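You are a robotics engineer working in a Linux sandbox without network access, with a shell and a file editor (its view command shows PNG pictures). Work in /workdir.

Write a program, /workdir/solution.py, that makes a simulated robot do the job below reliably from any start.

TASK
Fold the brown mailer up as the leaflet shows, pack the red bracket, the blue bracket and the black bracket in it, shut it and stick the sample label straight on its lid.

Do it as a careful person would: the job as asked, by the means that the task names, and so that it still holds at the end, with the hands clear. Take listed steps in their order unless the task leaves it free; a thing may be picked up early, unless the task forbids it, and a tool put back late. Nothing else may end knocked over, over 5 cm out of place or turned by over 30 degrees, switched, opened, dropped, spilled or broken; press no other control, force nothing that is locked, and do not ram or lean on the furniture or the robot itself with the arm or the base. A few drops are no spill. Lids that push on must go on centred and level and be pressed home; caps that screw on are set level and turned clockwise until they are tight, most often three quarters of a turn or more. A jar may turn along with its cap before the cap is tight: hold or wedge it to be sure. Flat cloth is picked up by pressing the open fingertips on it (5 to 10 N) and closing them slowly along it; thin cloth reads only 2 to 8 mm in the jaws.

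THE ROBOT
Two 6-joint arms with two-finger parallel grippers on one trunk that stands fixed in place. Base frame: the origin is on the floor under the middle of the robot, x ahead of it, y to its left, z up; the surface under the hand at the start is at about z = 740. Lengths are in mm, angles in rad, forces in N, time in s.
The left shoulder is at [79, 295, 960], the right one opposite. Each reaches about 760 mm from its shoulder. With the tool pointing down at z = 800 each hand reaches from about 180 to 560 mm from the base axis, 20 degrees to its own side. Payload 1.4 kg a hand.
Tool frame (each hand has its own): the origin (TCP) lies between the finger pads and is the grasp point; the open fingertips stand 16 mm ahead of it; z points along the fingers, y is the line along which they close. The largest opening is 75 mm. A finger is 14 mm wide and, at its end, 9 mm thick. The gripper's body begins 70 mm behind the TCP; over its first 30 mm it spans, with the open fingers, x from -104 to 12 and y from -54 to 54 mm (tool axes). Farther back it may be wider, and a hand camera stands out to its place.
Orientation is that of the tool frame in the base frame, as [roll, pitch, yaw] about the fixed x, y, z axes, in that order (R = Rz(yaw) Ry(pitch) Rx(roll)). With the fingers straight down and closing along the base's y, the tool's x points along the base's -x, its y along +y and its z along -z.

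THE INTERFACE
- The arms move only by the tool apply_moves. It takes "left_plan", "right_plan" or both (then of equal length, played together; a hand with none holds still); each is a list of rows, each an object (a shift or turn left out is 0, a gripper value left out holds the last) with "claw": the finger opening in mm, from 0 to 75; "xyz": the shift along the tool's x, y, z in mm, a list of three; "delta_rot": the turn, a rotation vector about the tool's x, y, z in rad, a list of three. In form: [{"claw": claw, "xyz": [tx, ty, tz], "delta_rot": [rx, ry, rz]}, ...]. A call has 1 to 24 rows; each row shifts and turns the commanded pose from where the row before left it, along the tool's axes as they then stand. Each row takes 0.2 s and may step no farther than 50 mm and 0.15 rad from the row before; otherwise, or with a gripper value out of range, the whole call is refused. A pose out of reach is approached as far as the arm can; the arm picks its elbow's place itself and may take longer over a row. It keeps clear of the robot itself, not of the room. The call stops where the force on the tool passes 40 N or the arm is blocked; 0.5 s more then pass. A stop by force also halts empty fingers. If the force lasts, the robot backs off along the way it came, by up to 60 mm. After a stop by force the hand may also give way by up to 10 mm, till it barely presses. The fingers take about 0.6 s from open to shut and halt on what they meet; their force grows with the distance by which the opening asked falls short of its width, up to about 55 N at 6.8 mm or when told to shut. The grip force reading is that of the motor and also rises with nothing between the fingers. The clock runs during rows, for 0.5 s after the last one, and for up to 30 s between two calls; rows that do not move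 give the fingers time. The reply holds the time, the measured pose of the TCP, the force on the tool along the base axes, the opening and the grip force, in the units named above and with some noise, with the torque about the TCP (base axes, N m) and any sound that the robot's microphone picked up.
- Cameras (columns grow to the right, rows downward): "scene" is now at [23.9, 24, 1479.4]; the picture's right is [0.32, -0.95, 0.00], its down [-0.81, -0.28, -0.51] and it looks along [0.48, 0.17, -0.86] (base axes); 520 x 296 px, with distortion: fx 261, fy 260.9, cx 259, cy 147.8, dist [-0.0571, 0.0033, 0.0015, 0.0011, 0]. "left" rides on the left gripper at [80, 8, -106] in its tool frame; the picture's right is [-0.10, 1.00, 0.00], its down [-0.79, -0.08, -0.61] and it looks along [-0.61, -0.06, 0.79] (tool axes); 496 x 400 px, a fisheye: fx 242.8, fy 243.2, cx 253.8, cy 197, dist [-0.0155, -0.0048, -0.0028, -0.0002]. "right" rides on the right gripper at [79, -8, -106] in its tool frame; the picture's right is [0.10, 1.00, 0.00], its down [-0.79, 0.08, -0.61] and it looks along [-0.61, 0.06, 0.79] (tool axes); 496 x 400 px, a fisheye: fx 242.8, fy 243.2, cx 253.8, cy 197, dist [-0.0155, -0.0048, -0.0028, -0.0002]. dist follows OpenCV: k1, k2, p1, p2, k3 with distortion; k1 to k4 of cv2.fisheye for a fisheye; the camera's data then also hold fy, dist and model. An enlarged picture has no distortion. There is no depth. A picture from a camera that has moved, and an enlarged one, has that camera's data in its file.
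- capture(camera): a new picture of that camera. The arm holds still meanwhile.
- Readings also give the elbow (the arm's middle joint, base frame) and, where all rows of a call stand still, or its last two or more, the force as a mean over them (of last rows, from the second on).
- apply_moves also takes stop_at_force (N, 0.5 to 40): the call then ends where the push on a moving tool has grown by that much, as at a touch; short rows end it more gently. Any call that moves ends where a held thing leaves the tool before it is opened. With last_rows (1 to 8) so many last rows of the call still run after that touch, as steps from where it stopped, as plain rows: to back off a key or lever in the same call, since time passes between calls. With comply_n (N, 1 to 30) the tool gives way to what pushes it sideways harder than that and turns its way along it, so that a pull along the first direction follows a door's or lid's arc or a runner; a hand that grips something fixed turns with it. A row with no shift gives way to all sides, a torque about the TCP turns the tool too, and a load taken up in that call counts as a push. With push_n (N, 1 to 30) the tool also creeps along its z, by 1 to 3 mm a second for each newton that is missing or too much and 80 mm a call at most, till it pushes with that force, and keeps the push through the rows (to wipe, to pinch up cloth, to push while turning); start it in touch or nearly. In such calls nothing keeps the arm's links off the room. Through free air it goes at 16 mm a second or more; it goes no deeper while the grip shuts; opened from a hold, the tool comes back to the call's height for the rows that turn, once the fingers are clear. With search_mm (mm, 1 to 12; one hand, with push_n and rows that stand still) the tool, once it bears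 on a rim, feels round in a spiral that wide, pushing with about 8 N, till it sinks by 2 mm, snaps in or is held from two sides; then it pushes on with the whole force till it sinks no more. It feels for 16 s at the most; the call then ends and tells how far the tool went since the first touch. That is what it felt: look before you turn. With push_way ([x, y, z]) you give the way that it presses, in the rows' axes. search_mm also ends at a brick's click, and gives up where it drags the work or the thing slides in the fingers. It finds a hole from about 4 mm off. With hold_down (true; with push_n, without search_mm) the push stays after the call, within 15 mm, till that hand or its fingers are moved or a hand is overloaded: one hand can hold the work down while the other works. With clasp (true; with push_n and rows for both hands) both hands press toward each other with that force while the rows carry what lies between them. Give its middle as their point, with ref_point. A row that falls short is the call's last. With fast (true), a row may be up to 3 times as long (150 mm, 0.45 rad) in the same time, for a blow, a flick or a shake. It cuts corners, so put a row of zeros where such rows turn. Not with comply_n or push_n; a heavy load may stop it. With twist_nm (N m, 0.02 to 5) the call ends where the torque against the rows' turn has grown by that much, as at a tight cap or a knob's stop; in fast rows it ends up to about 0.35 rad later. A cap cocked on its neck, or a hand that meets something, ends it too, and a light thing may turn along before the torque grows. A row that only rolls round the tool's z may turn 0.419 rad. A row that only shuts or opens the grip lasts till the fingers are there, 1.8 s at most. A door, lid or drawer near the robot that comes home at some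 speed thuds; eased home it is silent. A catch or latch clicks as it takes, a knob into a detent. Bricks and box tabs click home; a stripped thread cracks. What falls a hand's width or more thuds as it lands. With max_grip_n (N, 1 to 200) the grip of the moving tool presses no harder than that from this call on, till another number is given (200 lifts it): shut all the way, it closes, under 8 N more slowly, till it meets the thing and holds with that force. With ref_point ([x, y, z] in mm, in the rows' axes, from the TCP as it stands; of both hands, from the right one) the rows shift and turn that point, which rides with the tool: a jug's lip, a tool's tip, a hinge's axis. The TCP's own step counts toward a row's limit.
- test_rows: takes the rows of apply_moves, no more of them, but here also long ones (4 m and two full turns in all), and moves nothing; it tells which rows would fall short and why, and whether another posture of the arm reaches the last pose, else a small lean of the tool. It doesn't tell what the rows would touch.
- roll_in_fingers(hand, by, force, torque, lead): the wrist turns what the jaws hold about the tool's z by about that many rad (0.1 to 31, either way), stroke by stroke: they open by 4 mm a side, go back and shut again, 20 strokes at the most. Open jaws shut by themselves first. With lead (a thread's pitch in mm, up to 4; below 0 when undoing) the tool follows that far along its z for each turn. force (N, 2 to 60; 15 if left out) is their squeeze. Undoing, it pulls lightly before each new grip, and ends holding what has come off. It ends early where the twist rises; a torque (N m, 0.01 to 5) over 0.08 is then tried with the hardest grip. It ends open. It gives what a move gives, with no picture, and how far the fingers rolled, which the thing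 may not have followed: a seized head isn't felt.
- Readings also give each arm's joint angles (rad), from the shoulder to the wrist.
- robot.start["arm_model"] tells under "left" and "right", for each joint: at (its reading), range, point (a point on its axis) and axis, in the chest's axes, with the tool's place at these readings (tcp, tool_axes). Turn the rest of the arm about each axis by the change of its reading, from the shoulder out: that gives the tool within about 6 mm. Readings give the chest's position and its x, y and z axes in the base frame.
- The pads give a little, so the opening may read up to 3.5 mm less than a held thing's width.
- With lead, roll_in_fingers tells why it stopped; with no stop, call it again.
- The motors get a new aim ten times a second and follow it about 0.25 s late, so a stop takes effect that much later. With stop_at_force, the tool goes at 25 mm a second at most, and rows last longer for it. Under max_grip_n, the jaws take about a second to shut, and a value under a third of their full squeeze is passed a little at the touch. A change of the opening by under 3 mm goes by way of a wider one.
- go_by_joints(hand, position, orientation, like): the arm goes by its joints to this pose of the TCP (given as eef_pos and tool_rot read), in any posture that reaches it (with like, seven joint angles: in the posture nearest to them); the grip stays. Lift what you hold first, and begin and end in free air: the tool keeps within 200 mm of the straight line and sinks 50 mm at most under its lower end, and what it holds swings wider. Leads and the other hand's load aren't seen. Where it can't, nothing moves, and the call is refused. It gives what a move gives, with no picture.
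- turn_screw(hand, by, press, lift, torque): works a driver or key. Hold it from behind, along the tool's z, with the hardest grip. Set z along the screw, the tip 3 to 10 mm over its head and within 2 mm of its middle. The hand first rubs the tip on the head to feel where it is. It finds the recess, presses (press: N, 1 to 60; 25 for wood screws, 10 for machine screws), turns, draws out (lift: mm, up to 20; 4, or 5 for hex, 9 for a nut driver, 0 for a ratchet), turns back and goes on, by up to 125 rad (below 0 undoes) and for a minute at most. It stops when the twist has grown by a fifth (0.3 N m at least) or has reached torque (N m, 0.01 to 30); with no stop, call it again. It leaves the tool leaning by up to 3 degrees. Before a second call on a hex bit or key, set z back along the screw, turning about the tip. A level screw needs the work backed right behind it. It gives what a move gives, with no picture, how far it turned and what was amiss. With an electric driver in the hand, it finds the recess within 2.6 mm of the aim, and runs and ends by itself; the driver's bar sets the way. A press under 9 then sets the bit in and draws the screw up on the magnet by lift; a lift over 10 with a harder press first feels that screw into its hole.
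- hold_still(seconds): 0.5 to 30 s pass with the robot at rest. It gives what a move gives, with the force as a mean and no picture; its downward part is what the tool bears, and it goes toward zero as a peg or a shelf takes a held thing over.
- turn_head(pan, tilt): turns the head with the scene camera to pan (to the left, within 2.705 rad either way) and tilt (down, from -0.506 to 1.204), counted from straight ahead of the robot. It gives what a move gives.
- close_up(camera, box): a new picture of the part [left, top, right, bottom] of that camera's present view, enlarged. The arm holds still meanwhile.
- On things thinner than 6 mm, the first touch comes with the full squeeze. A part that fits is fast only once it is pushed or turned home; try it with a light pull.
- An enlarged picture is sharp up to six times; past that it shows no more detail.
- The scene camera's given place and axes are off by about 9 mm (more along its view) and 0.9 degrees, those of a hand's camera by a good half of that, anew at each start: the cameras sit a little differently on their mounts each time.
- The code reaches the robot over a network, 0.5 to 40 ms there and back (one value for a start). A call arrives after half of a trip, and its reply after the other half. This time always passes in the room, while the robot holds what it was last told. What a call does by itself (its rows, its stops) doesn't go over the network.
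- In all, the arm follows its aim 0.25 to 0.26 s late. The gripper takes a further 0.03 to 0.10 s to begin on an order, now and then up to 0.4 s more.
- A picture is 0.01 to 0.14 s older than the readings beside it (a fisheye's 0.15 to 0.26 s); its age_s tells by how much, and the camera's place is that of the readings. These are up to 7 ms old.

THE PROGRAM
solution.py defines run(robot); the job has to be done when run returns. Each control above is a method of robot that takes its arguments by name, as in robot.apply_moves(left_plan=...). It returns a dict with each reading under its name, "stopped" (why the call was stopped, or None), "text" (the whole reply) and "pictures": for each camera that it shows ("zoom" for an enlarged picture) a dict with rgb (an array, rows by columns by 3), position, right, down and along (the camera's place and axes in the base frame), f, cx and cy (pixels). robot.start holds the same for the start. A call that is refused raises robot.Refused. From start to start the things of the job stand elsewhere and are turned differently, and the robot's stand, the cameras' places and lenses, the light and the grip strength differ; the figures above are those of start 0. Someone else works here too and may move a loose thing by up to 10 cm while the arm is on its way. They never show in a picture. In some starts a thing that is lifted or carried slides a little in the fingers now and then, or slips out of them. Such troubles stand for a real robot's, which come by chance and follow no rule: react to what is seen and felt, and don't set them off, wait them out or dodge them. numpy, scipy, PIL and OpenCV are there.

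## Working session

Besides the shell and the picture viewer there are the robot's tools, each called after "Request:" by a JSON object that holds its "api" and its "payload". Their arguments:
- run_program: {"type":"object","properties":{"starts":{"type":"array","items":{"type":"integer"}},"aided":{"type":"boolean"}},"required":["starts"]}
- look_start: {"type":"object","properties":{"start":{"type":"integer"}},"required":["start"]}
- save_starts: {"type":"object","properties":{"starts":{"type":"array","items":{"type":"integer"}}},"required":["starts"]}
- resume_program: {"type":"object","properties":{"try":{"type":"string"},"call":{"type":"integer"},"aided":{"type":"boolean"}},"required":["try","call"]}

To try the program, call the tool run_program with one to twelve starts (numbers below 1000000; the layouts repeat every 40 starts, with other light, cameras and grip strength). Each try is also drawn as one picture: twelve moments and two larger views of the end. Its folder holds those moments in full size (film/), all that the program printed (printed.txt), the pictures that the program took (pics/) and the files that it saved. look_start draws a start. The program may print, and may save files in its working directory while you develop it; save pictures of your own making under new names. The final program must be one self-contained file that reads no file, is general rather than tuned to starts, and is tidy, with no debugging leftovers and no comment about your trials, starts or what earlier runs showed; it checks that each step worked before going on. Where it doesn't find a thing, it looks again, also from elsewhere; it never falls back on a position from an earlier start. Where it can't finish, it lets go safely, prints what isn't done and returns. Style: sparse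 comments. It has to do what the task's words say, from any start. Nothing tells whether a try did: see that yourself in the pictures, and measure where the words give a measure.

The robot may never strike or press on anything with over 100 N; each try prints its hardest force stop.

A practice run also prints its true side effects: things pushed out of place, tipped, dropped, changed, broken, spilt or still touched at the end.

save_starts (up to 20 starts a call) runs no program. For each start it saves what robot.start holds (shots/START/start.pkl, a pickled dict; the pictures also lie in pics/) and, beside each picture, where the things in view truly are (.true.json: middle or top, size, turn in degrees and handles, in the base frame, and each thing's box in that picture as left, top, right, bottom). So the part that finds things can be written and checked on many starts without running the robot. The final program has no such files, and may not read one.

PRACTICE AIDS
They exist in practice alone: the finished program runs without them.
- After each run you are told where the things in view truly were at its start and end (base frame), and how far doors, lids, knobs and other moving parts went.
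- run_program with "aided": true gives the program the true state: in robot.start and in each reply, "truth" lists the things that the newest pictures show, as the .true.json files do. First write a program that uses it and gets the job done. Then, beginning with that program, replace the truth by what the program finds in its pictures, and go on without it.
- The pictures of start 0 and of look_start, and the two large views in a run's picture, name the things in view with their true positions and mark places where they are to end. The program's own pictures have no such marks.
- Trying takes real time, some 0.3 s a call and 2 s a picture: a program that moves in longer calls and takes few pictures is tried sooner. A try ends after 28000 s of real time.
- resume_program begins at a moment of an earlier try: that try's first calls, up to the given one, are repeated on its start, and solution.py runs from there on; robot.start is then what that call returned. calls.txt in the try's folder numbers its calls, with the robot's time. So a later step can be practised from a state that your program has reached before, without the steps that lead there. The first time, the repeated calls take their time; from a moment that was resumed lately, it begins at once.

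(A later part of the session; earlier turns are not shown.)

```bash
cd /workdir && cat src/a_base.py src/b_rig.py
```

```text
import re
from functools import cached_property
from itertools import product

import cv2
import numpy as np
from scipy.ndimage import map_coordinates
from scipy.optimize import least_squares
from scipy.spatial import ConvexHull
from scipy.spatial.transform import Rotation

TABLE = 740.0
HANDS = ("left", "right")
X, Y, Z = np.eye(3)
rad = np.radians


class Failed(Exception):
    pass


def other(hand):
    return HANDS[hand == "left"]


def vec(*a):
    return np.array(a, float)


def unit(v):
    v = np.asarray(v, float)
    return v / np.linalg.norm(v, axis=-1, keepdims=True)


def dot(a, b):
    return (a * b).sum(-1)


def rot(v):
    x, y, z = v
    a = (x * x + y * y + z * z) ** 0.5
    if a < 1e-12:
        return np.eye(3)
    k = np.array([[0, -z, y], [z, 0, -x], [-y, x, 0]]) / a
    return np.eye(3) + np.sin(a) * k + (1 - np.cos(a)) * k @ k


def rotvec(r):
    return Rotation.from_matrix(r).as_rotvec()


def frame(r=np.eye(3), p=(0, 0, 0)):
    t = np.eye(4)
    t[:3, :3], t[:3, 3] = r, p
    return t


def inv(t):
    return frame(t[:3, :3].T, -t[:3, :3].T @ t[:3, 3])


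def at(t, p):
    return np.asarray(p, float) @ t[:3, :3].T + t[:3, 3]


def nudge(x):
    return frame(rot(x[3:6]), x[:3])


def hinge(point, axis, angle):
    r = rot(np.asarray(axis, float) * angle)
    return frame(r, point - r @ point)


def flat(x, y, yaw, z=TABLE):
    return frame(rot(Z * yaw), (x, y, z))


def yaw_of(t):
    return np.arctan2(t[1, 0], t[0, 0])


def wrap(a, period=2 * np.pi):
    return (a + period / 2) % period - period / 2


def blend(a, b, s):
    turn = rot(s * rotvec(b[:3, :3] @ a[:3, :3].T))
    return frame(turn @ a[:3, :3], (1 - s) * a[:3, 3] + s * b[:3, 3])


def gap(a, b):
    return np.linalg.norm(a[:3, 3] - b[:3, 3]), np.linalg.norm(rotvec(a[:3, :3].T @ b[:3, :3]))


def shifted(poses, d):
    return frame(p=d) @ poses


def turns(v):
    """Rotation matrices for a stack of rotation vectors."""
    return Rotation.from_rotvec(v.reshape(-1, 3)).as_matrix().reshape(v.shape[:-1] + (3, 3))


def stack(r, p):
    t = np.zeros(np.broadcast_shapes(r.shape[:-2], np.shape(p)[:-1]) + (4, 4))
    t[..., :3, :3], t[..., :3, 3], t[..., 3, 3] = r, p, 1
    return t


def backed(poses, distance):
    return poses @ frame(p=(0, 0, -distance))


def read_pose(reply, hand):
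    r = Rotation.from_euler("xyz", reply[hand + "_tool_rot"]).as_matrix()
    return frame(r, reply[hand + "_eef_pos"])


# ---------------------------------------------------------------- arms

WRIST = vec(-44, 0, -166.3)
JOINTS = [0, 1, 3, 4, 5, 6]
MASSES = vec(0, 1.4, 1.0, 0.45, 0.4, 0.7)
GIVE = vec(0, 0.00075, 0.0003, 0.0055, 0.007, 0)  # unread bending, rad per N m
SOFT = 1 / vec(80, 80, 80, 10.5, 10, 10)  # the motors' yield, rad per N m
DRAG = vec(2.5, 7, 4, 4, 6, 4.5) / 1000  # how far friction makes each joint trail, rad
CROOK = np.arctan2(60, 245)
TIP = vec(1, 0, 16)


class Arm:
    """Kinematics. `error` holds the joints' offsets from their readings, then the shoulder's misplacement."""

    def __init__(self, hand, start):
        model = start["arm_model"][hand]
        chest = np.array(start["chest position"], float)
        self.hand = hand
        self.side = 1 if hand == "left" else -1
        self.points = np.array(model["point"])[JOINTS] + chest
        self.axes = unit(np.array(model["axis"])[JOINTS])
        self.zero = np.array(model["at"])[JOINTS]
        self.limits = np.array(model["range"])[JOINTS]
        axes = Rotation.from_matrix(np.array(model["tool_axes"]).T).as_matrix()
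        self.tool = frame(axes, model["tcp"] + chest)
        self.error = np.zeros(11)
        self.command = read_pose(start, hand)
        self.astray = 0.0
        self.claw, self.contact = 75.0, TIP
        self.bias = np.zeros(6)
        self.note(start)
        self.forget()

    def forget(self):
        """Takes where the arm is for where it should be."""
        self.aim, self.want, self.trend, self.push = self.pose, self.q, np.zeros(6), np.zeros(3)

    def note(self, reply):
        self.q = np.array(reply[self.hand + "_joint angles"])[JOINTS]
        self.read = read_pose(reply, self.hand)
        self.force = np.array(reply[self.hand + "_wrist_force"])
        self.width, self.squeeze = reply[self.hand + "_width"], reply[self.hand + "_grip_force"]

    def links(self, q):
        t, out = np.eye(4), []
        for p, a, d in zip(self.points, self.axes, q - self.zero):
            t = t @ hinge(p, a, d)
            out.append(t)
        return out

    def fk(self, q):
        return self.links(q)[-1] @ self.tool

    def sweep(self, q):
        """True tool poses, without sag, for a stack of joint readings."""
        t = self.shoulder(self.error)
        for p, a, d in zip(self.points, self.axes, (q + self.error[:6] - self.zero).T):
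            r = turns(d[:, None] * a)
            t = t @ stack(r, p - r @ p)
        return t @ self.tool

    def ik(self, goal):
        """Joint angles for one pose or a stack of them; nan beyond reach."""
        x, y, z, p = np.moveaxis(goal[..., :3, :], -1, 0)
        wrist = p + WRIST[0] * x + WRIST[2] * z - self.points[0] * (1, 1, 0) - self.points[1] * Z
        bearing = np.arctan2(wrist[..., 1], wrist[..., 0])
        out = np.stack([np.cos(bearing), np.sin(bearing), 0 * bearing], -1)
        pitch = np.arctan2(dot(z, out), z[..., 2]) % (2 * np.pi)
        r, h = dot(wrist, out) - 20 - 74 * np.sin(pitch), wrist[..., 2] - 74 * np.cos(pitch)
        upper, fore = 264.0, np.hypot(60, 245)
        with np.errstate(invalid="ignore"):
            elbow = np.arccos((r * r + h * h - upper ** 2 - fore ** 2) / (2 * upper * fore))
        shoulder = np.arctan2(r, h) - np.arctan2(fore * np.sin(elbow), upper + fore * np.cos(elbow))
        across = np.cos(pitch)[..., None] * out - np.sin(pitch)[..., None] * Z
        return np.stack([-self.side * bearing, shoulder, elbow + CROOK, pitch - shoulder - elbow - CROOK,
                         np.arccos(np.clip(-self.side * dot(z, np.cross(Z, out)), -1, 1)),
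                         self.side * np.arctan2(dot(y, across), dot(x, across))], -1)

    def margin(self, q):
        return np.nan_to_num(np.minimum(q - self.limits[:, 0], self.limits[:, 1] - q).min(-1), nan=-1)

    def sag(self, q):
        links = self.links(q)
        p = np.array([at(l, p) for l, p in zip(links, self.points)])
        axes = np.array([l[:3, :3] @ a for l, a in zip(links, self.axes)])
        centres = np.array([p[0], (p[1] + p[2]) / 2, (p[2] + p[3]) / 2, p[4], p[5],
                            at(links[-1] @ self.tool, (-40, 0, -90))])
        moments = np.cumsum((MASSES[:, None] * centres)[::-1], 0)[::-1] - np.cumsum(MASSES[::-1])[::-1, None] * p
        return GIVE * 9.81e-3 * (moments[:, 0] * axes[:, 1] - moments[:, 1] * axes[:, 0])

    def shoulder(self, error):
        return frame(p=error[6:9]) @ hinge(self.points[0], (error[9], error[10], 0), 1)

    def truly(self, q, error=None, sag=None):
        error = self.error if error is None else error
        return self.shoulder(error) @ self.fk(q + error[:6] + (self.sag(q) if sag is None else sag))

    def solve(self, goal):
        """Joint readings that put the tool truly at goal."""
        q = self.ik(inv(self.shoulder(self.error)) @ goal)
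        return q - self.error[:6] - (self.sag(q) if q.ndim == 1 else 0)

    def torques(self, q, force):
        links = self.links(q)
        tip = at(links[-1] @ self.tool, self.contact)
        return np.array([l[:3, :3] @ a @ np.cross(tip - at(l, p), force)
                         for l, a, p in zip(links, self.axes, self.points)]) / 1000

    def order(self, goal, push):
        """The next pose to command so that the tool is at goal while its tips press with push (N)."""
        q = self.solve(goal)
        if self.margin(q) < 0:
            raise Failed("a pose is out of the %s arm's reach" % self.hand)
        self.trend = np.clip(self.trend + (q - self.want) / 0.004, -1, 1)
        self.aim, self.want, self.push = goal, q, push
        lead = DRAG * self.trend - self.bias
        if push.any():
            # A command that lies too far off counts as a blocked arm.
            more = SOFT * self.torques(q, push)
            lead = lead + more / max(1, *np.divide(gap(self.fk(q), self.fk(q + more)), (96, 0.28)))
        return self.fk(np.clip(q + lead, *self.limits.T))

    @property
    def pose(self):
        return self.truly(self.q)


# ---------------------------------------------------------------- cameras

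def camera_pose(pic):
    axes = np.column_stack([pic["right"], pic["down"], pic["along"]])
    return frame(Rotation.from_matrix(axes).as_matrix(), pic["position"])


def pixels(pic, q):
    x, y, z = q[..., 0], q[..., 1], q[..., 2]
    if pic.get("model") == "fisheye":
        r = np.hypot(x, y) + 1e-9
        th = np.arctan2(r, z)
        s = th * np.polyval(np.r_[pic["dist"][::-1], 1], th * th) / r
        u, v = x * s, y * s
    else:
        u, v = x / np.maximum(z, 1), y / np.maximum(z, 1)
        if pic.get("model") == "radial":
            k1, k2, p1, p2, k3 = pic["dist"]
            r2 = np.minimum(u * u + v * v, 3)
            s = 1 + r2 * (k1 + r2 * (k2 + r2 * k3))
            u, v = (u * s + 2 * p1 * u * v + p2 * (r2 + 2 * u * u),
                    v * s + p1 * (r2 + 2 * v * v) + 2 * p2 * u * v)
    return np.stack([pic["cx"] + pic["f"] * u, pic["cy"] + pic.get("fy", pic["f"]) * v], -1)


def project(pic, cam, points):
    return pixels(pic, at(inv(cam), points))


def sample(image, uv):
    return map_coordinates(image, [uv[..., 1], uv[..., 0]], order=1, cval=np.nan)


# ---------------------------------------------------------------- the robot

DOWN = np.diag([-1.0, 1.0, -1.0])


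class Eye:
    """What a camera's true mount (error[:6]) and lens (error[6:9]) have beyond the given ones."""

    def __init__(self, pic):
        self.pic = {k: v for k, v in pic.items() if k != "rgb"}
        self.tone = bench_tone(pic)
        self.nominal = np.eye(4)
        self.error = np.zeros(9)
        self.tips = [None, None]

    def corrected(self, pic, error=None):
        scale, du, dv = (self.error if error is None else error)[6:9]
        zoom = pic["f"] / self.pic["f"]
        return dict(pic, f=pic["f"] * (1 + scale), fy=pic.get("fy", pic["f"]) * (1 + scale),
                    cx=pic["cx"] + du * zoom, cy=pic["cy"] + dv * zoom)


class Rig:
    """Moves both hands along true poses and keeps track of what they were told."""

    def __init__(self, robot):
        self.robot = robot
        self.arms = {h: Arm(h, robot.start) for h in HANDS}
        self.last, self.clicks = robot.start, 0
        self.eyes = {name: Eye(pic) for name, pic in robot.start["pictures"].items()}
        for hand, arm in self.arms.items():
            self.eyes[hand].nominal = inv(arm.fk(arm.q)) @ camera_pose(robot.start["pictures"][hand])

    def __getitem__(self, hand):
        return self.arms[hand]

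    def call(self, name, **args):
        reply = getattr(self.robot, name)(**args)
        if "left_eef_pos" in reply:
            self.last = reply
            for arm in self.arms.values():
                arm.note(reply)
        self.clicks += sum(line.count("click") for line in reply["text"].splitlines() if line.startswith("heard"))
        return reply

    def wait(self, seconds):
        self.call("hold_still", seconds=seconds)

    def send(self, rows):
        """One call of rows, each a dict hand -> (commanded pose, opening)."""
        plans = {}
        for hand in rows[0]:
            arm = self[hand]
            plans[hand + "_plan"] = plan = []
            for pose, arm.claw in (row[hand] for row in rows):
                step = inv(arm.command) @ pose
                shift, turn = step[:3, 3].round(1), rotvec(step[:3, :3]).round(3)
                plan.append({"xyz": shift.tolist(), "delta_rot": turn.tolist(), "claw": float(np.clip(arm.claw, 0, 75))})
                arm.command = arm.command @ frame(rot(turn), shift)
        reply = self.call("apply_moves", **plans)
        for hand, arm in self.arms.items():
            short = re.search(hand + r" hand out of reach: row ([\d, ]+)\(.*?short by ([\d.]+) mm and ([\d.]+) rad", reply["text"])
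            if short:
                arm.astray += len(short[1].split(",")) * (1 + float(short[2]) + 60 * float(short[3]))
            if reply["stopped"]:
                arm.command = arm.read
        return reply

    def play(self, rows):
        """Plays rows, and takes them up again where card has merely slid out of the fingers."""
        holds = {hand: (arm.command, arm.claw) for hand, arm in self.arms.items()}
        slips = 0
        while rows:
            batch, here = [], {hand: self[hand].command for hand in rows[0]}
            for row in rows:
                count = int(max(max(np.divide(gap(here[h], row[h][0]), (49, 0.147))) for h in row)) + 1
                batch += [{h: (blend(here[h], row[h][0], (k + 1) / count), row[h][1]) for h in row} for k in range(count)]
                here = {h: row[h][0] for h in row}
            reply, rows = self.send(batch[:24]), batch[24:]
            why = reply["stopped"] or ("a hand fell short" if max(self[hand].astray for hand in here) > 25 else "")
            if "left the tool" in why and slips < 4:
                done = int(re.search(r"in row (\d+)", reply["text"])[1])
                rows, slips = [dict(holds, **row) for row in batch[done - 1:]], slips + 1
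            elif why:
                for hand in self.arms if reply["stopped"] else here:
                    self[hand].forget()
                raise Failed(why)

    def move(self, step=25.0, turn=0.12, rest=0, **ways):
        """ways: hand -> leg or legs; a leg is a true pose, or (pose, opening), or (pose, opening, push)."""
        ways = {h: w if isinstance(w, list) else [w] for h, w in ways.items()}
        rows, here = [], {h: (self[h].aim, self[h].claw, self[h].push) for h in ways}
        for k in range(max(map(len, ways.values()))):
            goals = {}
            for hand, way in ways.items():
                leg = way[min(k, len(way) - 1)]
                leg = leg if isinstance(leg, tuple) else (leg,)
                goals[hand] = leg + (None, here[hand][1], np.zeros(3))[len(leg):]
            count = int(np.ceil(max(max(*np.divide(gap(here[h][0], goals[h][0]), (step, turn)), 1,
                                        np.linalg.norm(goals[h][2] - here[h][2]) / 4) for h in ways)))
            for s in np.arange(1, count + 1) / count:
                rows.append({})
                for hand in ways:
                    (a, ca, fa), (b, cb, fb) = here[hand], goals[hand]
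                    rows[-1][hand] = self[hand].order(blend(a, b, s), fa + s * (fb - fa)), ca + s * (cb - ca)
            here = goals
        self.play(rows + rows[-1:] * rest)

    def go(self, hand, legs, step=6.0, turn=0.07, rest=1):
        self.move(step, turn, rest, **{hand: legs})

    def settle(self, hand):
        """After a move through free air: allows for where the arm has come to rest."""
        arm = self[hand]
        arm.bias = np.clip(arm.bias + 0.8 * (arm.q - arm.want), -0.025, 0.025)

    def jump(self, hand, pose):
        arm = self[hand]
        q = arm.solve(pose)
        order = arm.fk(q)
        self.call("go_by_joints", hand=hand, position=order[:3, 3].tolist(),
                  orientation=Rotation.from_matrix(order[:3, :3]).as_euler("xyz").tolist(),
                  like=np.insert(q, 2, 0).tolist())
        arm.command, arm.astray, arm.bias = order, 0.0, np.zeros(6)
        arm.forget()

    def grip(self, hand, claw, rest=1):
        self.play([{hand: (self[hand].command, claw)}] * (1 + rest))

    def look(self, camera, box=None):
        if box is None:
            pic = self.call("capture", camera=camera)["pictures"][camera]
        else:
            pic = self.call("close_up", camera=camera, box=[int(b) for b in box])["pictures"]["zoom"]
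        eye = self.eyes[camera]
        base = camera_pose(pic) if camera == "scene" else self[camera].pose @ eye.nominal
        view = View(eye.corrected(pic), base @ nudge(eye.error), eye.tone)
        view.raw, view.camera = pic, camera
        return view
```

```bash
cd /workdir && cat src/c_box.py src/f_plan.py
```

```text
# ---------------------------------------------------------------- the mailer

CARD = 3.0
MID = CARD / 2
WALL_X, WALL_Y, EAR_X, WING_X = 93.4, 56.6, 90.2, 82.6
TOP_X, INNER_X, END_X = 151.4, 158.2, 213.8
LID_Y, TUCK_Y, END_Y = 114.5, 224.6, 277.0
SIDES = {"left": -1, "right": 1}


def both(half):
    return np.array(half + [(-x, y) for x, y in half[::-1] if x], float)


class Panel:
    """One stiff piece of the blank. Its frame sits on its crease, with x pointing across it and z inward."""

    def __init__(self, parent, origin, bearing, outline):
        self.parent = parent
        self.seat = flat(*origin, rad(bearing), MID)
        outline = np.array(outline, float)
        area = np.sum(outline[:, 0] * np.roll(outline[:, 1], -1) - outline[:, 1] * np.roll(outline[:, 0], -1))
        outline = outline if area > 0 else outline[::-1]
        self.outline = at(inv(self.seat), np.c_[outline, np.full(len(outline), MID)])
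        self.length = self.outline[:, 0].max()
        corners = self.outline[:, :2].astype(np.float32)
        grid = np.mgrid[8:self.length:14, -98:99:14].reshape(2, -1).T
        inside = [p for p in grid if cv2.pointPolygonTest(corners, tuple(map(float, p)), True) > 3]
        rim = [a + (b - a) * s for a, b in zip(corners, np.roll(corners, -1, 0))
               for s in np.arange(0, 1, 1 / np.ceil(np.linalg.norm(b - a) / 8))]
        self.points = np.pad(np.array(rim + inside), ((0, 0), (0, 1)))


def cut_panels():
    notch = [(0, -103.3), (5.5, -104.8), (9.5, -108.8), (11, -114.3)]
    ear = vec((90.2, 60), (138, 60), (142, 64), (142, 96.8), (117.5, 110.8), (90.2, 112.5))
    wing = vec((82.6, 117.7), (92.3, 119.2), (102.6, 125.6), (114.7, 138.7), (130.8, 164.3), (130.8, 201.2),
               (82.6, 217.6))
    tuck = [(77.1, TUCK_Y), (77.1, 253), (76.1, 260.7), (72.2, 268.4), (64.7, 274.5), (54.5, END_Y)]
    inner = [(53.9, INNER_X), (50.8, END_X), (41, END_X), (39.5, 216.5), (20, 216.5), (18.5, END_X)]
    panels = {
        "base": Panel(None, (0, 0), 0, both([(WALL_X, -WALL_Y), (WALL_X, WALL_Y)])),
        "front": Panel("base", (0, -WALL_Y), -90, both(notch + [(EAR_X, -114.3), (EAR_X, -WALL_Y)])),
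        "back": Panel("base", (0, WALL_Y), 90, both([(EAR_X, WALL_Y), (EAR_X, LID_Y)])),
        "lid": Panel("back", (0, LID_Y), 90, both([(WING_X, LID_Y), (WING_X, TUCK_Y)])),
        "tuck": Panel("lid", (0, TUCK_Y), 90, both(tuck))}
    for side, s in SIDES.items():
        bearing = 90 - 90 * s
        for name, parent, x, half in (("outer", "base", WALL_X, [(58.2, WALL_X), (58.2, TOP_X)]),
                                      ("top", side + " outer", TOP_X, [(53.9, TOP_X), (53.9, INNER_X)]),
                                      ("inner", side + " top", INNER_X, inner)):
            panels[side + " " + name] = Panel(parent, (s * x, 0), bearing, both(half)[:, ::-1] * (s, 1))
        panels[side + " front ear"] = Panel("front", (s * EAR_X, -80), bearing, ear * (s, -1))
        panels[side + " back ear"] = Panel("back", (s * EAR_X, 80), bearing, ear * (s, 1))
        panels[side + " wing"] = Panel("lid", (s * WING_X, 182), bearing, wing * (s, 1))
    return panels


PANELS = cut_panels()


def chain(name):
    """A panel and all that hang on it."""
    names = [name]
    for child, panel in PANELS.items():
        if panel.parent in names:
            names.append(child)
    return names


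def folded(degrees):
    return frame(rot(-Y * rad(degrees)))


class Box:
    """Where the mailer's base lies and how far each crease is folded, in degrees."""

    def __init__(self, pose, angles=None):
        self.pose = pose
        self.angles = dict(dict.fromkeys(list(PANELS)[1:], 0.0), **(angles or {}))
        self.frames = {}

    def crease(self, name):
        """The panel's frame as it would be with its crease flat."""
        panel = PANELS[name]
        if panel.parent is None:
            return self.pose @ panel.seat
        return self.frame(panel.parent) @ inv(PANELS[panel.parent].seat) @ panel.seat

    def frame(self, name):
        if name not in self.frames:
            self.frames[name] = self.crease(name) @ folded(self.angles.get(name, 0))
        return self.frames[name]

    def bent(self, angles):
        return Box(self.pose, dict(self.angles, **angles))

    def moved(self, pose):
        return Box(pose, self.angles)

    def cloud(self, names=PANELS, but=()):
        return np.concatenate([at(self.frame(name), PANELS[name].points) for name in names if name not in but])

    def raised(self, but=()):
        points = self.cloud(but=but)
        return points[points[:, 2] > TABLE + 12]


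# ---------------------------------------------------------------- the hand's bulk

class Block:
    """A convex piece of the hand, from its rectangular sections (z, x from, x to, y from, y to)."""

    def __init__(self, *sections):
        corners = vec(*[(x, y, z) for z, x0, x1, y0, y1 in sections for x in (x0, x1) for y in (y0, y1)])
        self.corners = corners
        self.faces = np.unique(ConvexHull(corners).equations.round(5), axis=0).astype(np.float32)
        edges = [(k, k ^ bit) for k in range(len(corners)) for bit in (1, 2)] + list(enumerate(range(4, len(corners))))
        points = np.concatenate([np.linspace(corners[a], corners[b], 2 + int(np.ptp(corners[[a, b]], axis=0).max() / 38))
                                 for a, b in edges])
        self.points = points[np.unique((points / 13).round(), axis=0, return_index=True)[1]]

    def distance(self, points):
        return (self.faces[:, :3] @ points.swapaxes(-1, -2) + self.faces[:, 3:]).max(-2)


FINGER = [Block((16, -6, 8, 0, 9), (0, -22, 8, 0, 10), (-32, -56, 8, 0, 17)),
          Block((-32, -56, 8, 0, 17), (-50, -90, 8, 0, 26), (-66, -90, 8, 0, 28))]
BODY = [Block((-58, -92, 10, -44, 44), (-70, -104, 12, -54, 54), (-126, -102, 11, -56, 56)),
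        Block((-96, 0, 100, -28, 28), (-140, 0, 108, -28, 28)),
        Block((-120, -80, -8, -36, 36), (-205, -84, -4, -40, 40))]

# Balls (x, y, z, radius) that stand for the hand, the two wrist links and the forearm.
BALLS = [vec(*b) for b in (
    [(-6, -3, -77, 19), (-66, 6, -68, 11), (-98, -35, -100, 8), (-100, 35, -98, 6), (-50, -35, -97, 9),
     (-44, 39, -99, 9), (-18, -54, -113, 6), (-12, 35, -97, 8), (-44, 4, -146, 34), (91, 0, -124, 10), (39, 2, -124, 4)],
    [(-2, 0, 2, 38), (66, 0, -9, 39)],
    [(0, -28, 13, 35), (2, 31, 12, 33), (68, 0, 83, 37), (-29, 0, 37, 9)],
    [(-53, 0, 0, 32), (-121, 0, 0, 29)])]
RADII = np.concatenate(BALLS)[:, 3]
LINKS = slice(len(BALLS[0]), None)
NOTHING = np.zeros((0, 3))


def spread(poses, points):
    """Where points of the tool are at each of a stack of poses."""
    return points @ poses[..., :3, :3].swapaxes(-1, -2) + poses[..., None, :3, 3]


def hand_points(claw):
    finger = np.concatenate([b.points for b in FINGER]) + Y * claw / 2
    return np.concatenate([finger, finger * (1, -1, 1)] + [b.points for b in BODY])


def balls(arm, poses):
    q = arm.ik(inv(arm.shoulder(arm.error)) @ poses)
    bearing, pitch, fore = -arm.side * q[..., 0], q[..., 1:4].sum(-1), q[..., 1:3].sum(-1) - CROOK
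    out = np.stack([np.cos(bearing), np.sin(bearing), 0 * bearing], -1)
    pivot = np.cross(Z, out)
    link = np.sin(pitch)[..., None] * out + np.cos(pitch)[..., None] * Z
    along = np.sin(fore)[..., None] * out + np.cos(fore)[..., None] * Z
    swing = np.cross(link, pivot)
    x, y, z, p = np.moveaxis(poses[..., :3, :], -1, 0)
    wrist = p + WRIST[0] * x + WRIST[2] * z
    frames = [(p, x, y, z), (wrist, swing, np.cross(z, swing), z),
              (wrist - 74 * link, swing, pivot, link), (wrist - 74 * link, along, pivot, np.cross(along, pivot))]
    return np.concatenate([o[..., None, :] + b[:, :3] @ np.stack(axes, -2) for b, (o, *axes) in zip(BALLS, frames)], -2)


def posture(arm):
    """An arm's balls where it is and where it is told to be."""
    return balls(arm, np.array([arm.pose, arm.truly(arm.ik(arm.command))]))


def apart(a, b):
    """The least gap between each of the arm postures a and all of the postures b."""
    b = b[np.isfinite(b).all((1, 2))]
    b, radii = b.reshape(-1, 3), np.tile(RADII, len(b))
    squares = (a * a).sum(-1)[..., None] + (b * b).sum(-1) - 2 * a @ b.T
    return ((np.sqrt(np.maximum(squares, 0)) - radii).min(-1, initial=999) - RADII).min(-1)


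def gaps(poses, claw, cloud):
    """How far the fingers, and the rest of the hand, stay from a cloud at each of the poses."""
    found = np.full((2, len(poses)), 99.0)
    for first in range(0, len(poses) if len(cloud) else 0, 64):
        some = poses[first:first + 64]
        points = ((cloud - some[:, None, :3, 3]) @ some[:, :3, :3]).astype(np.float32)
        found[1, first:first + 64] = np.min([b.distance(points).min(-1) for b in BODY], 0)
        points[..., 1] = np.abs(points[..., 1]) - claw / 2
        found[0, first:first + 64] = np.min([b.distance(points).min(-1) for b in FINGER], 0)
    return found


# ---------------------------------------------------------------- what stands about

class Bench:
    """The bench's front edge, and blocks (pose of the middle, half sizes) around all that must not be touched."""

    def __init__(self):
        self.front = 0.0
        self.blocks = {}

    def put(self, name, pose, xs, ys, zs):
        limits = vec(xs, ys, zs)
        self.blocks[name] = pose @ frame(p=limits.mean(1)), np.ptp(limits, axis=1) / 2

    def without(self, *names):
        bench = Bench()
        bench.front, bench.blocks = self.front, {name: block for name, block in self.blocks.items() if name not in names}
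        return bench

    def solids(self, *names):
        return [at(pose, half * vec(*product((-1, 1), repeat=3))) for name, (pose, half) in self.blocks.items()
                if name in names]

    def distance(self, points, radii=0.0, but=()):
        """The least gap to the blocks for each of a stack of point sets."""
        least = np.full(len(points), 99.0)
        middles = points[:, ::7].mean(1)
        for name, (pose, half) in self.blocks.items():
            if name not in but:
                near = np.linalg.norm(np.maximum(np.abs(at(inv(pose), middles)) - half, 0), axis=1) < 360
                beyond = np.abs(at(inv(pose), points[near])) - half
                found = np.linalg.norm(np.maximum(beyond, 0), axis=-1) + np.minimum(beyond.max(-1), 0)
                least[near] = np.minimum(least[near], (found - radii).min(1))
        return least


def trunk_gap(points):
    x, y, z = np.moveaxis(points, -1, 0)
    return np.minimum(*[np.hypot(np.maximum(a, 0), np.maximum(b, 0)) + np.minimum(np.maximum(a, b), 0)
                        for a, b in ((x - 166, z - 864), (x - 88, np.minimum(np.abs(y) - 240, z - 1000)))])


def reach(arm, poses):
    """How far, in mm, each pose is from the limits of the arm's reach."""
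    q = arm.solve(poses)
    free = np.minimum(np.minimum(arm.margin(q), 2.5 - q[..., 2]) * 150, 64 * (q[..., 2] - CROOK) ** 2) - 3
    return np.where(free > 0, free, -99)


def leeway(arm, bench, poses, claw, mate=None, but=(), push=0 * Z):
    """The least room that each pose leaves to the arm's limits, the trunk, the clutter and the other arm."""
    free = reach(arm, poses)
    k = np.flatnonzero(free > 0)
    if len(k):
        b, hand = balls(arm, poses[k]), spread(poses[k], hand_points(claw))
        found = [free[k], (trunk_gap(b + 2 * push) - RADII).min(1), trunk_gap(hand + 2 * push).min(1),
                 bench.distance(hand, 4, but),
                 bench.distance(b[:, LINKS], RADII[LINKS] + 4)]
        free[k] = np.min(found + ([] if mate is None else [apart(b, mate) - 22]), 0)
    return free


def elbow_room(poses, claw, cloud, touched):
    """The least room that each pose leaves to the bench top and the mailer. The fingers may meet `touched`."""
    upper = hand_points(claw)
    free = (poses[:, 2, :3] @ upper[upper[:, 2] < -20].T).min(1) + poses[:, 2, 3] - TABLE
    k = np.flatnonzero(free > -5)
    fingers, body = gaps(poses[k], claw, touched)
    free[k] = np.min([free[k], body, np.where(fingers > 0, 99, 12 + 4 * fingers), *gaps(poses[k], claw, cloud)], 0)
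    return free


# ---------------------------------------------------------------- choosing among ways to move

class Ways:
    """Ways for a hand to do one thing: each step has a stack of tool poses, one for each way."""

    def __init__(self, hand, cost=0.0, but=()):
        self.hand, self.cost, self.but, self.steps = hand, cost, but, []

    def add(self, poses, claw, cloud=NOTHING, touched=NOTHING, push=0 * Z):
        self.steps.append((poses, claw, cloud, touched, push))

    def rooms(self, arm, bench, mate, steps):
        free = np.full(len(steps[0][0]), 99.0)
        for poses, claw, _, _, push in steps:
            k = np.flatnonzero(free > -12)
            free[k] = np.minimum(free[k], leeway(arm, bench, poses[k], claw, mate, self.but, push))
        for poses, claw, cloud, touched, _ in steps:
            k = np.flatnonzero(free > -12)
            free[k] = np.minimum(free[k], elbow_room(poses[k], claw, cloud, touched))
        return free

    def straying(self, near):
        """A cost for starting away from where the hand is."""
        return 0 if near is None else np.minimum(np.linalg.norm((self.steps[0][0] - near) * (20, 20, 20, 0.1), axis=(1, 2)), 6)

    def choose(self, rig, bench, mate=None, near=None):
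        """Notes the best way's number, legs, room and score."""
        free = self.rooms(rig[self.hand], bench, mate, self.steps)
        scores = np.minimum(free, 8) + np.minimum(free, 24) / 4 + 3 * np.minimum(free, 0) - self.cost - self.straying(near)
        self.way = k = np.argmax(scores)
        self.room, self.score = free[k], scores[k]
        self.legs = [(poses[k], claw, push) for poses, claw, _, _, push in self.steps]
        return self

    def after(self, rig, bench, count):
        """The steps that follow the first few, of those ways that leave room in these."""
        free = self.rooms(rig[self.hand], bench, None, self.steps[:count])
        good, rest = free >= min(free.max() - 2, 4), Ways(self.hand, but=self.but)
        rest.steps = [(poses[good], *more) for poses, *more in self.steps[count:]]
        return rest

    def groups(self):
        return [self.steps]

    @cached_property
    def sample(self):
        """Some of the ways that keep clear of the mailer itself."""
        owns = [np.min([elbow_room(*step[:4]) for step in steps], 0) for steps in self.groups()]
        return [np.random.default_rng(0).permutation(np.flatnonzero(own >= min(own.max() - 4, 5)))[:48] for own in owns]

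    def placed(self, rig, bench, shifts, floor):
        """The room of the best way, with the mailer moved by each of the shifts."""
        least = np.full(len(shifts), 99.0)
        for steps, good in zip(self.groups(), self.sample):
            live = np.flatnonzero(least > floor)
            free = np.full((len(live), len(good)), 99.0)
            for check in (lambda poses, *_: reach(rig[self.hand], poses),
                          lambda poses, claw, push: leeway(rig[self.hand], bench, poses, claw, None, self.but, push * Z)):
                for poses, claw, _, _, push in steps:
                    n, k = np.nonzero(free > floor)
                    free[n, k] = np.minimum(free[n, k], check(shifts[live[n]] @ poses[good[k]], claw, push))
            least[live] = np.minimum(least[live], free.max(1))
        return least


class Weave(Ways):
    """A motion whose steps may each be taken in an attitude of its own."""

    def groups(self):
        return [[step] for step in self.steps]

    def choose(self, rig, bench, mate=None, near=None):
        arm = rig[self.hand]
        frees = [self.rooms(arm, bench, mate, steps) for steps in self.groups()]
        total, before, trail = np.zeros(1), None, []
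        for (poses, *_), free in zip(self.steps, frees):
            cost = np.maximum(16 - free, 0) ** 2 / 16 + self.cost + (0 if trail else self.straying(near))
            keep = np.argsort(cost)[:260]
            q = np.nan_to_num(arm.ik(poses[keep]), nan=9)
            turning = np.zeros(len(q)) if before is None else ((before[:, None] - q) ** 2 * (4, 2, 2, 2, 2, 1)).sum(-1)
            sums = total[:, None] + 8 * turning
            total, before = sums.min(0) + cost[keep], q
            trail.append((keep, sums.argmin(0)))
        k, picks = total.argmin(), []
        for keep, came in trail[::-1]:
            picks.insert(0, keep[k])
            k = came[k]
        self.room = self.score = min(free[k] for free, k in zip(frees, picks))
        self.legs = [(poses[k], claw, push) for (poses, claw, _, _, push), k in zip(self.steps, picks)]
        return self


PLACES = np.array([flat(x, y, rad(yaw)) for x in range(300, 541, 20) for y in range(-120, 341, 25)
                   for yaw in range(-160, -29, 10)])


def distances(places, pose):
    """How far places lie from a pose, in mm, with turning counted in."""
    return np.linalg.norm((places - pose) * (110, 110, 0, 1), axis=(-2, -1))


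def footing(bench, box, shifts):
    """The mailer's room among the clutter, and that of its base on the bench."""
    corners = spread(shifts, at(box.pose, list(product((-WALL_X, WALL_X), (-WALL_Y, WALL_Y), [0]))))
    cloud = box.cloud()
    cloud = cloud[np.unique((cloud / 36).round(), axis=0, return_index=True)[1]]
    cloud = spread(shifts, cloud)
    return np.min([corners[..., 0].min(1) - bench.front + 20, bench.distance(cloud, 6), trunk_gap(cloud).min(1)], 0)


def rate_places(rig, bench, places, states, needs, floor=0):
    """The least room that a stretch of work leaves if the mailer lies at each of the places."""
    shifts = places @ inv(states[0].pose)
    free = np.full(len(places), 99.0)
    for rate in ([lambda s, b=b: footing(bench, b, s) for b in states]
                 + [lambda s, w=w: w.placed(rig, bench, s, floor) for w in needs]):
        k = np.flatnonzero(free > floor)
        if len(k):
            free[k] = np.minimum(free[k], rate(shifts[k]))
    return free


def slide(bench, box, place):
    """Poses along which the mailer can be slid to a place, and the room lacking on them."""
    middle = frame(p=at(inv(box.pose), box.cloud().mean(0)) * (1, 1, 0))
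    start, end = (vec(*(t @ middle)[:2, 3], 200 * (wrap(yaw_of(t) + 1) - 1)) for t in (box.pose, place))
    rng, best = np.random.default_rng(0), (-np.inf,)
    for attempt in range(300):
        vias = [start + (end - start) * s + rng.normal(size=3) * 70 for s in np.sort(rng.random(min(attempt, 1 + attempt % 2)))]
        stations = [start] + vias + [end]
        line = np.concatenate([[start]] + [np.linspace(a, b, 2 + int(np.linalg.norm(b - a) / 22))[1:]
                                           for a, b in zip(stations, stations[1:])])
        poses = stack(turns(line[:, 2:] / 200 * Z), xyz(line[:, 0], line[:, 1], TABLE)) @ inv(middle)
        free = footing(bench, box, poses @ inv(box.pose))
        steps = np.arange(len(free))
        room = (free - np.min([free[0] + steps - 2, free[-1] + steps[::-1] - 2, 0 * steps + 8], 0)).min()
        best = max(best, (min(room, 0) - len(poses) / 20, poses, room), key=lambda b: b[0])
        if best[2] >= 0 and (attempt == 0 or attempt > 60):
            break
    return best[1:]


# ---------------------------------------------------------------- through free air

def lifted(arm, pose, height):
    """Joints for a posture that high above a pose, drawn in toward the shoulder as far as need be."""
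    inward = unit((arm.points[0] - pose[:3, 3]) * (1, 1, 0))
    q = arm.solve(np.array([shifted(pose, Z * height + inward * s) for s in np.arange(0, 200, 10)]))
    q = q[np.argmax(q[:, 2] > 0.7)] if (q[:, 2] > 0.7).any() else arm.q
    return np.clip(q, arm.limits[:, 0] + 0.08, arm.limits[:, 1] - 0.08)


def route(arm, bench, goal, claw, cloud, mate, but=(), high=False):
    """Tool poses along straight joint motions that keep clear of everything, and the room lacking on them."""
    start, end = arm.solve(arm.aim), arm.solve(goal)
    start = start if arm.margin(start) > 0 else arm.q
    if arm.margin(end) < 0:
        raise Failed("a pose is out of the %s arm's reach" % arm.hand)
    rng, rest, best = np.random.default_rng(0), arm.solve(home_pose(arm)), (-np.inf, None)
    heights = [(0, 0), (40, 40), (100, 40), (40, 100), (100, 100), (160, 160), (220, 220)]
    for attempt in range(70):
        up, down = heights[attempt % 7]
        vias = [lifted(arm, arm.aim, up), lifted(arm, goal, down)] if up else []
        if attempt >= 7:
            middle = (start + end) / 2 if attempt % 2 else rest
            via = middle + rng.normal(size=6) * (0.2, 0.25, 0.25, 0.3, 0.35, 0.5) * (attempt > 20)
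            vias.insert(len(vias) // 2, np.clip(via, arm.limits[:, 0] + 0.1, arm.limits[:, 1] - 0.1))
        stations = [start] + vias + [end]
        q = np.concatenate([np.linspace(a, b, 2 + int(np.abs((b - a) * (18, 18, 14, 11, 11, 11)).max()))[1:]
                            for a, b in zip(stations, stations[1:])])
        poses = arm.sweep(q)
        ends = np.minimum(np.arange(len(q)) + 1, np.arange(len(q))[::-1])
        wanted, widest = np.minimum(ends * 6 - 4, 22), max(claw, arm.claw)
        score = (leeway(arm, bench, poses, widest, mate, but) - np.minimum(wanted, 14))[:-1].min(initial=9)
        if score > best[0]:
            links = np.linalg.norm(balls(arm, poses)[:, LINKS, None] - cloud[::4], axis=-1).min(-1, initial=99)
            free = np.min([elbow_room(poses, widest, cloud, NOTHING), elbow_room(poses, claw, cloud, NOTHING),
                           (links - RADII[LINKS]).min(1), spread(poses, hand_points(widest))[..., 2].min(1) - TABLE,
                           (backed(poses, -85)[:, 2, 3] - TABLE - 60) if high else 99 + 0 * ends], 0)
            best = max(best, (min(score, (free - wanted)[:-1].min(initial=9)), q), key=lambda b: b[0])
        if best[0] >= (0 if attempt < 14 else -5):
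            break
    return [arm.truly(q) for q in best[1][:-1]] + [goal], best[0]


def home_pose(arm):
    return frame(attitude(180, 0, 22), (310, arm.side * 335, 1050))
```

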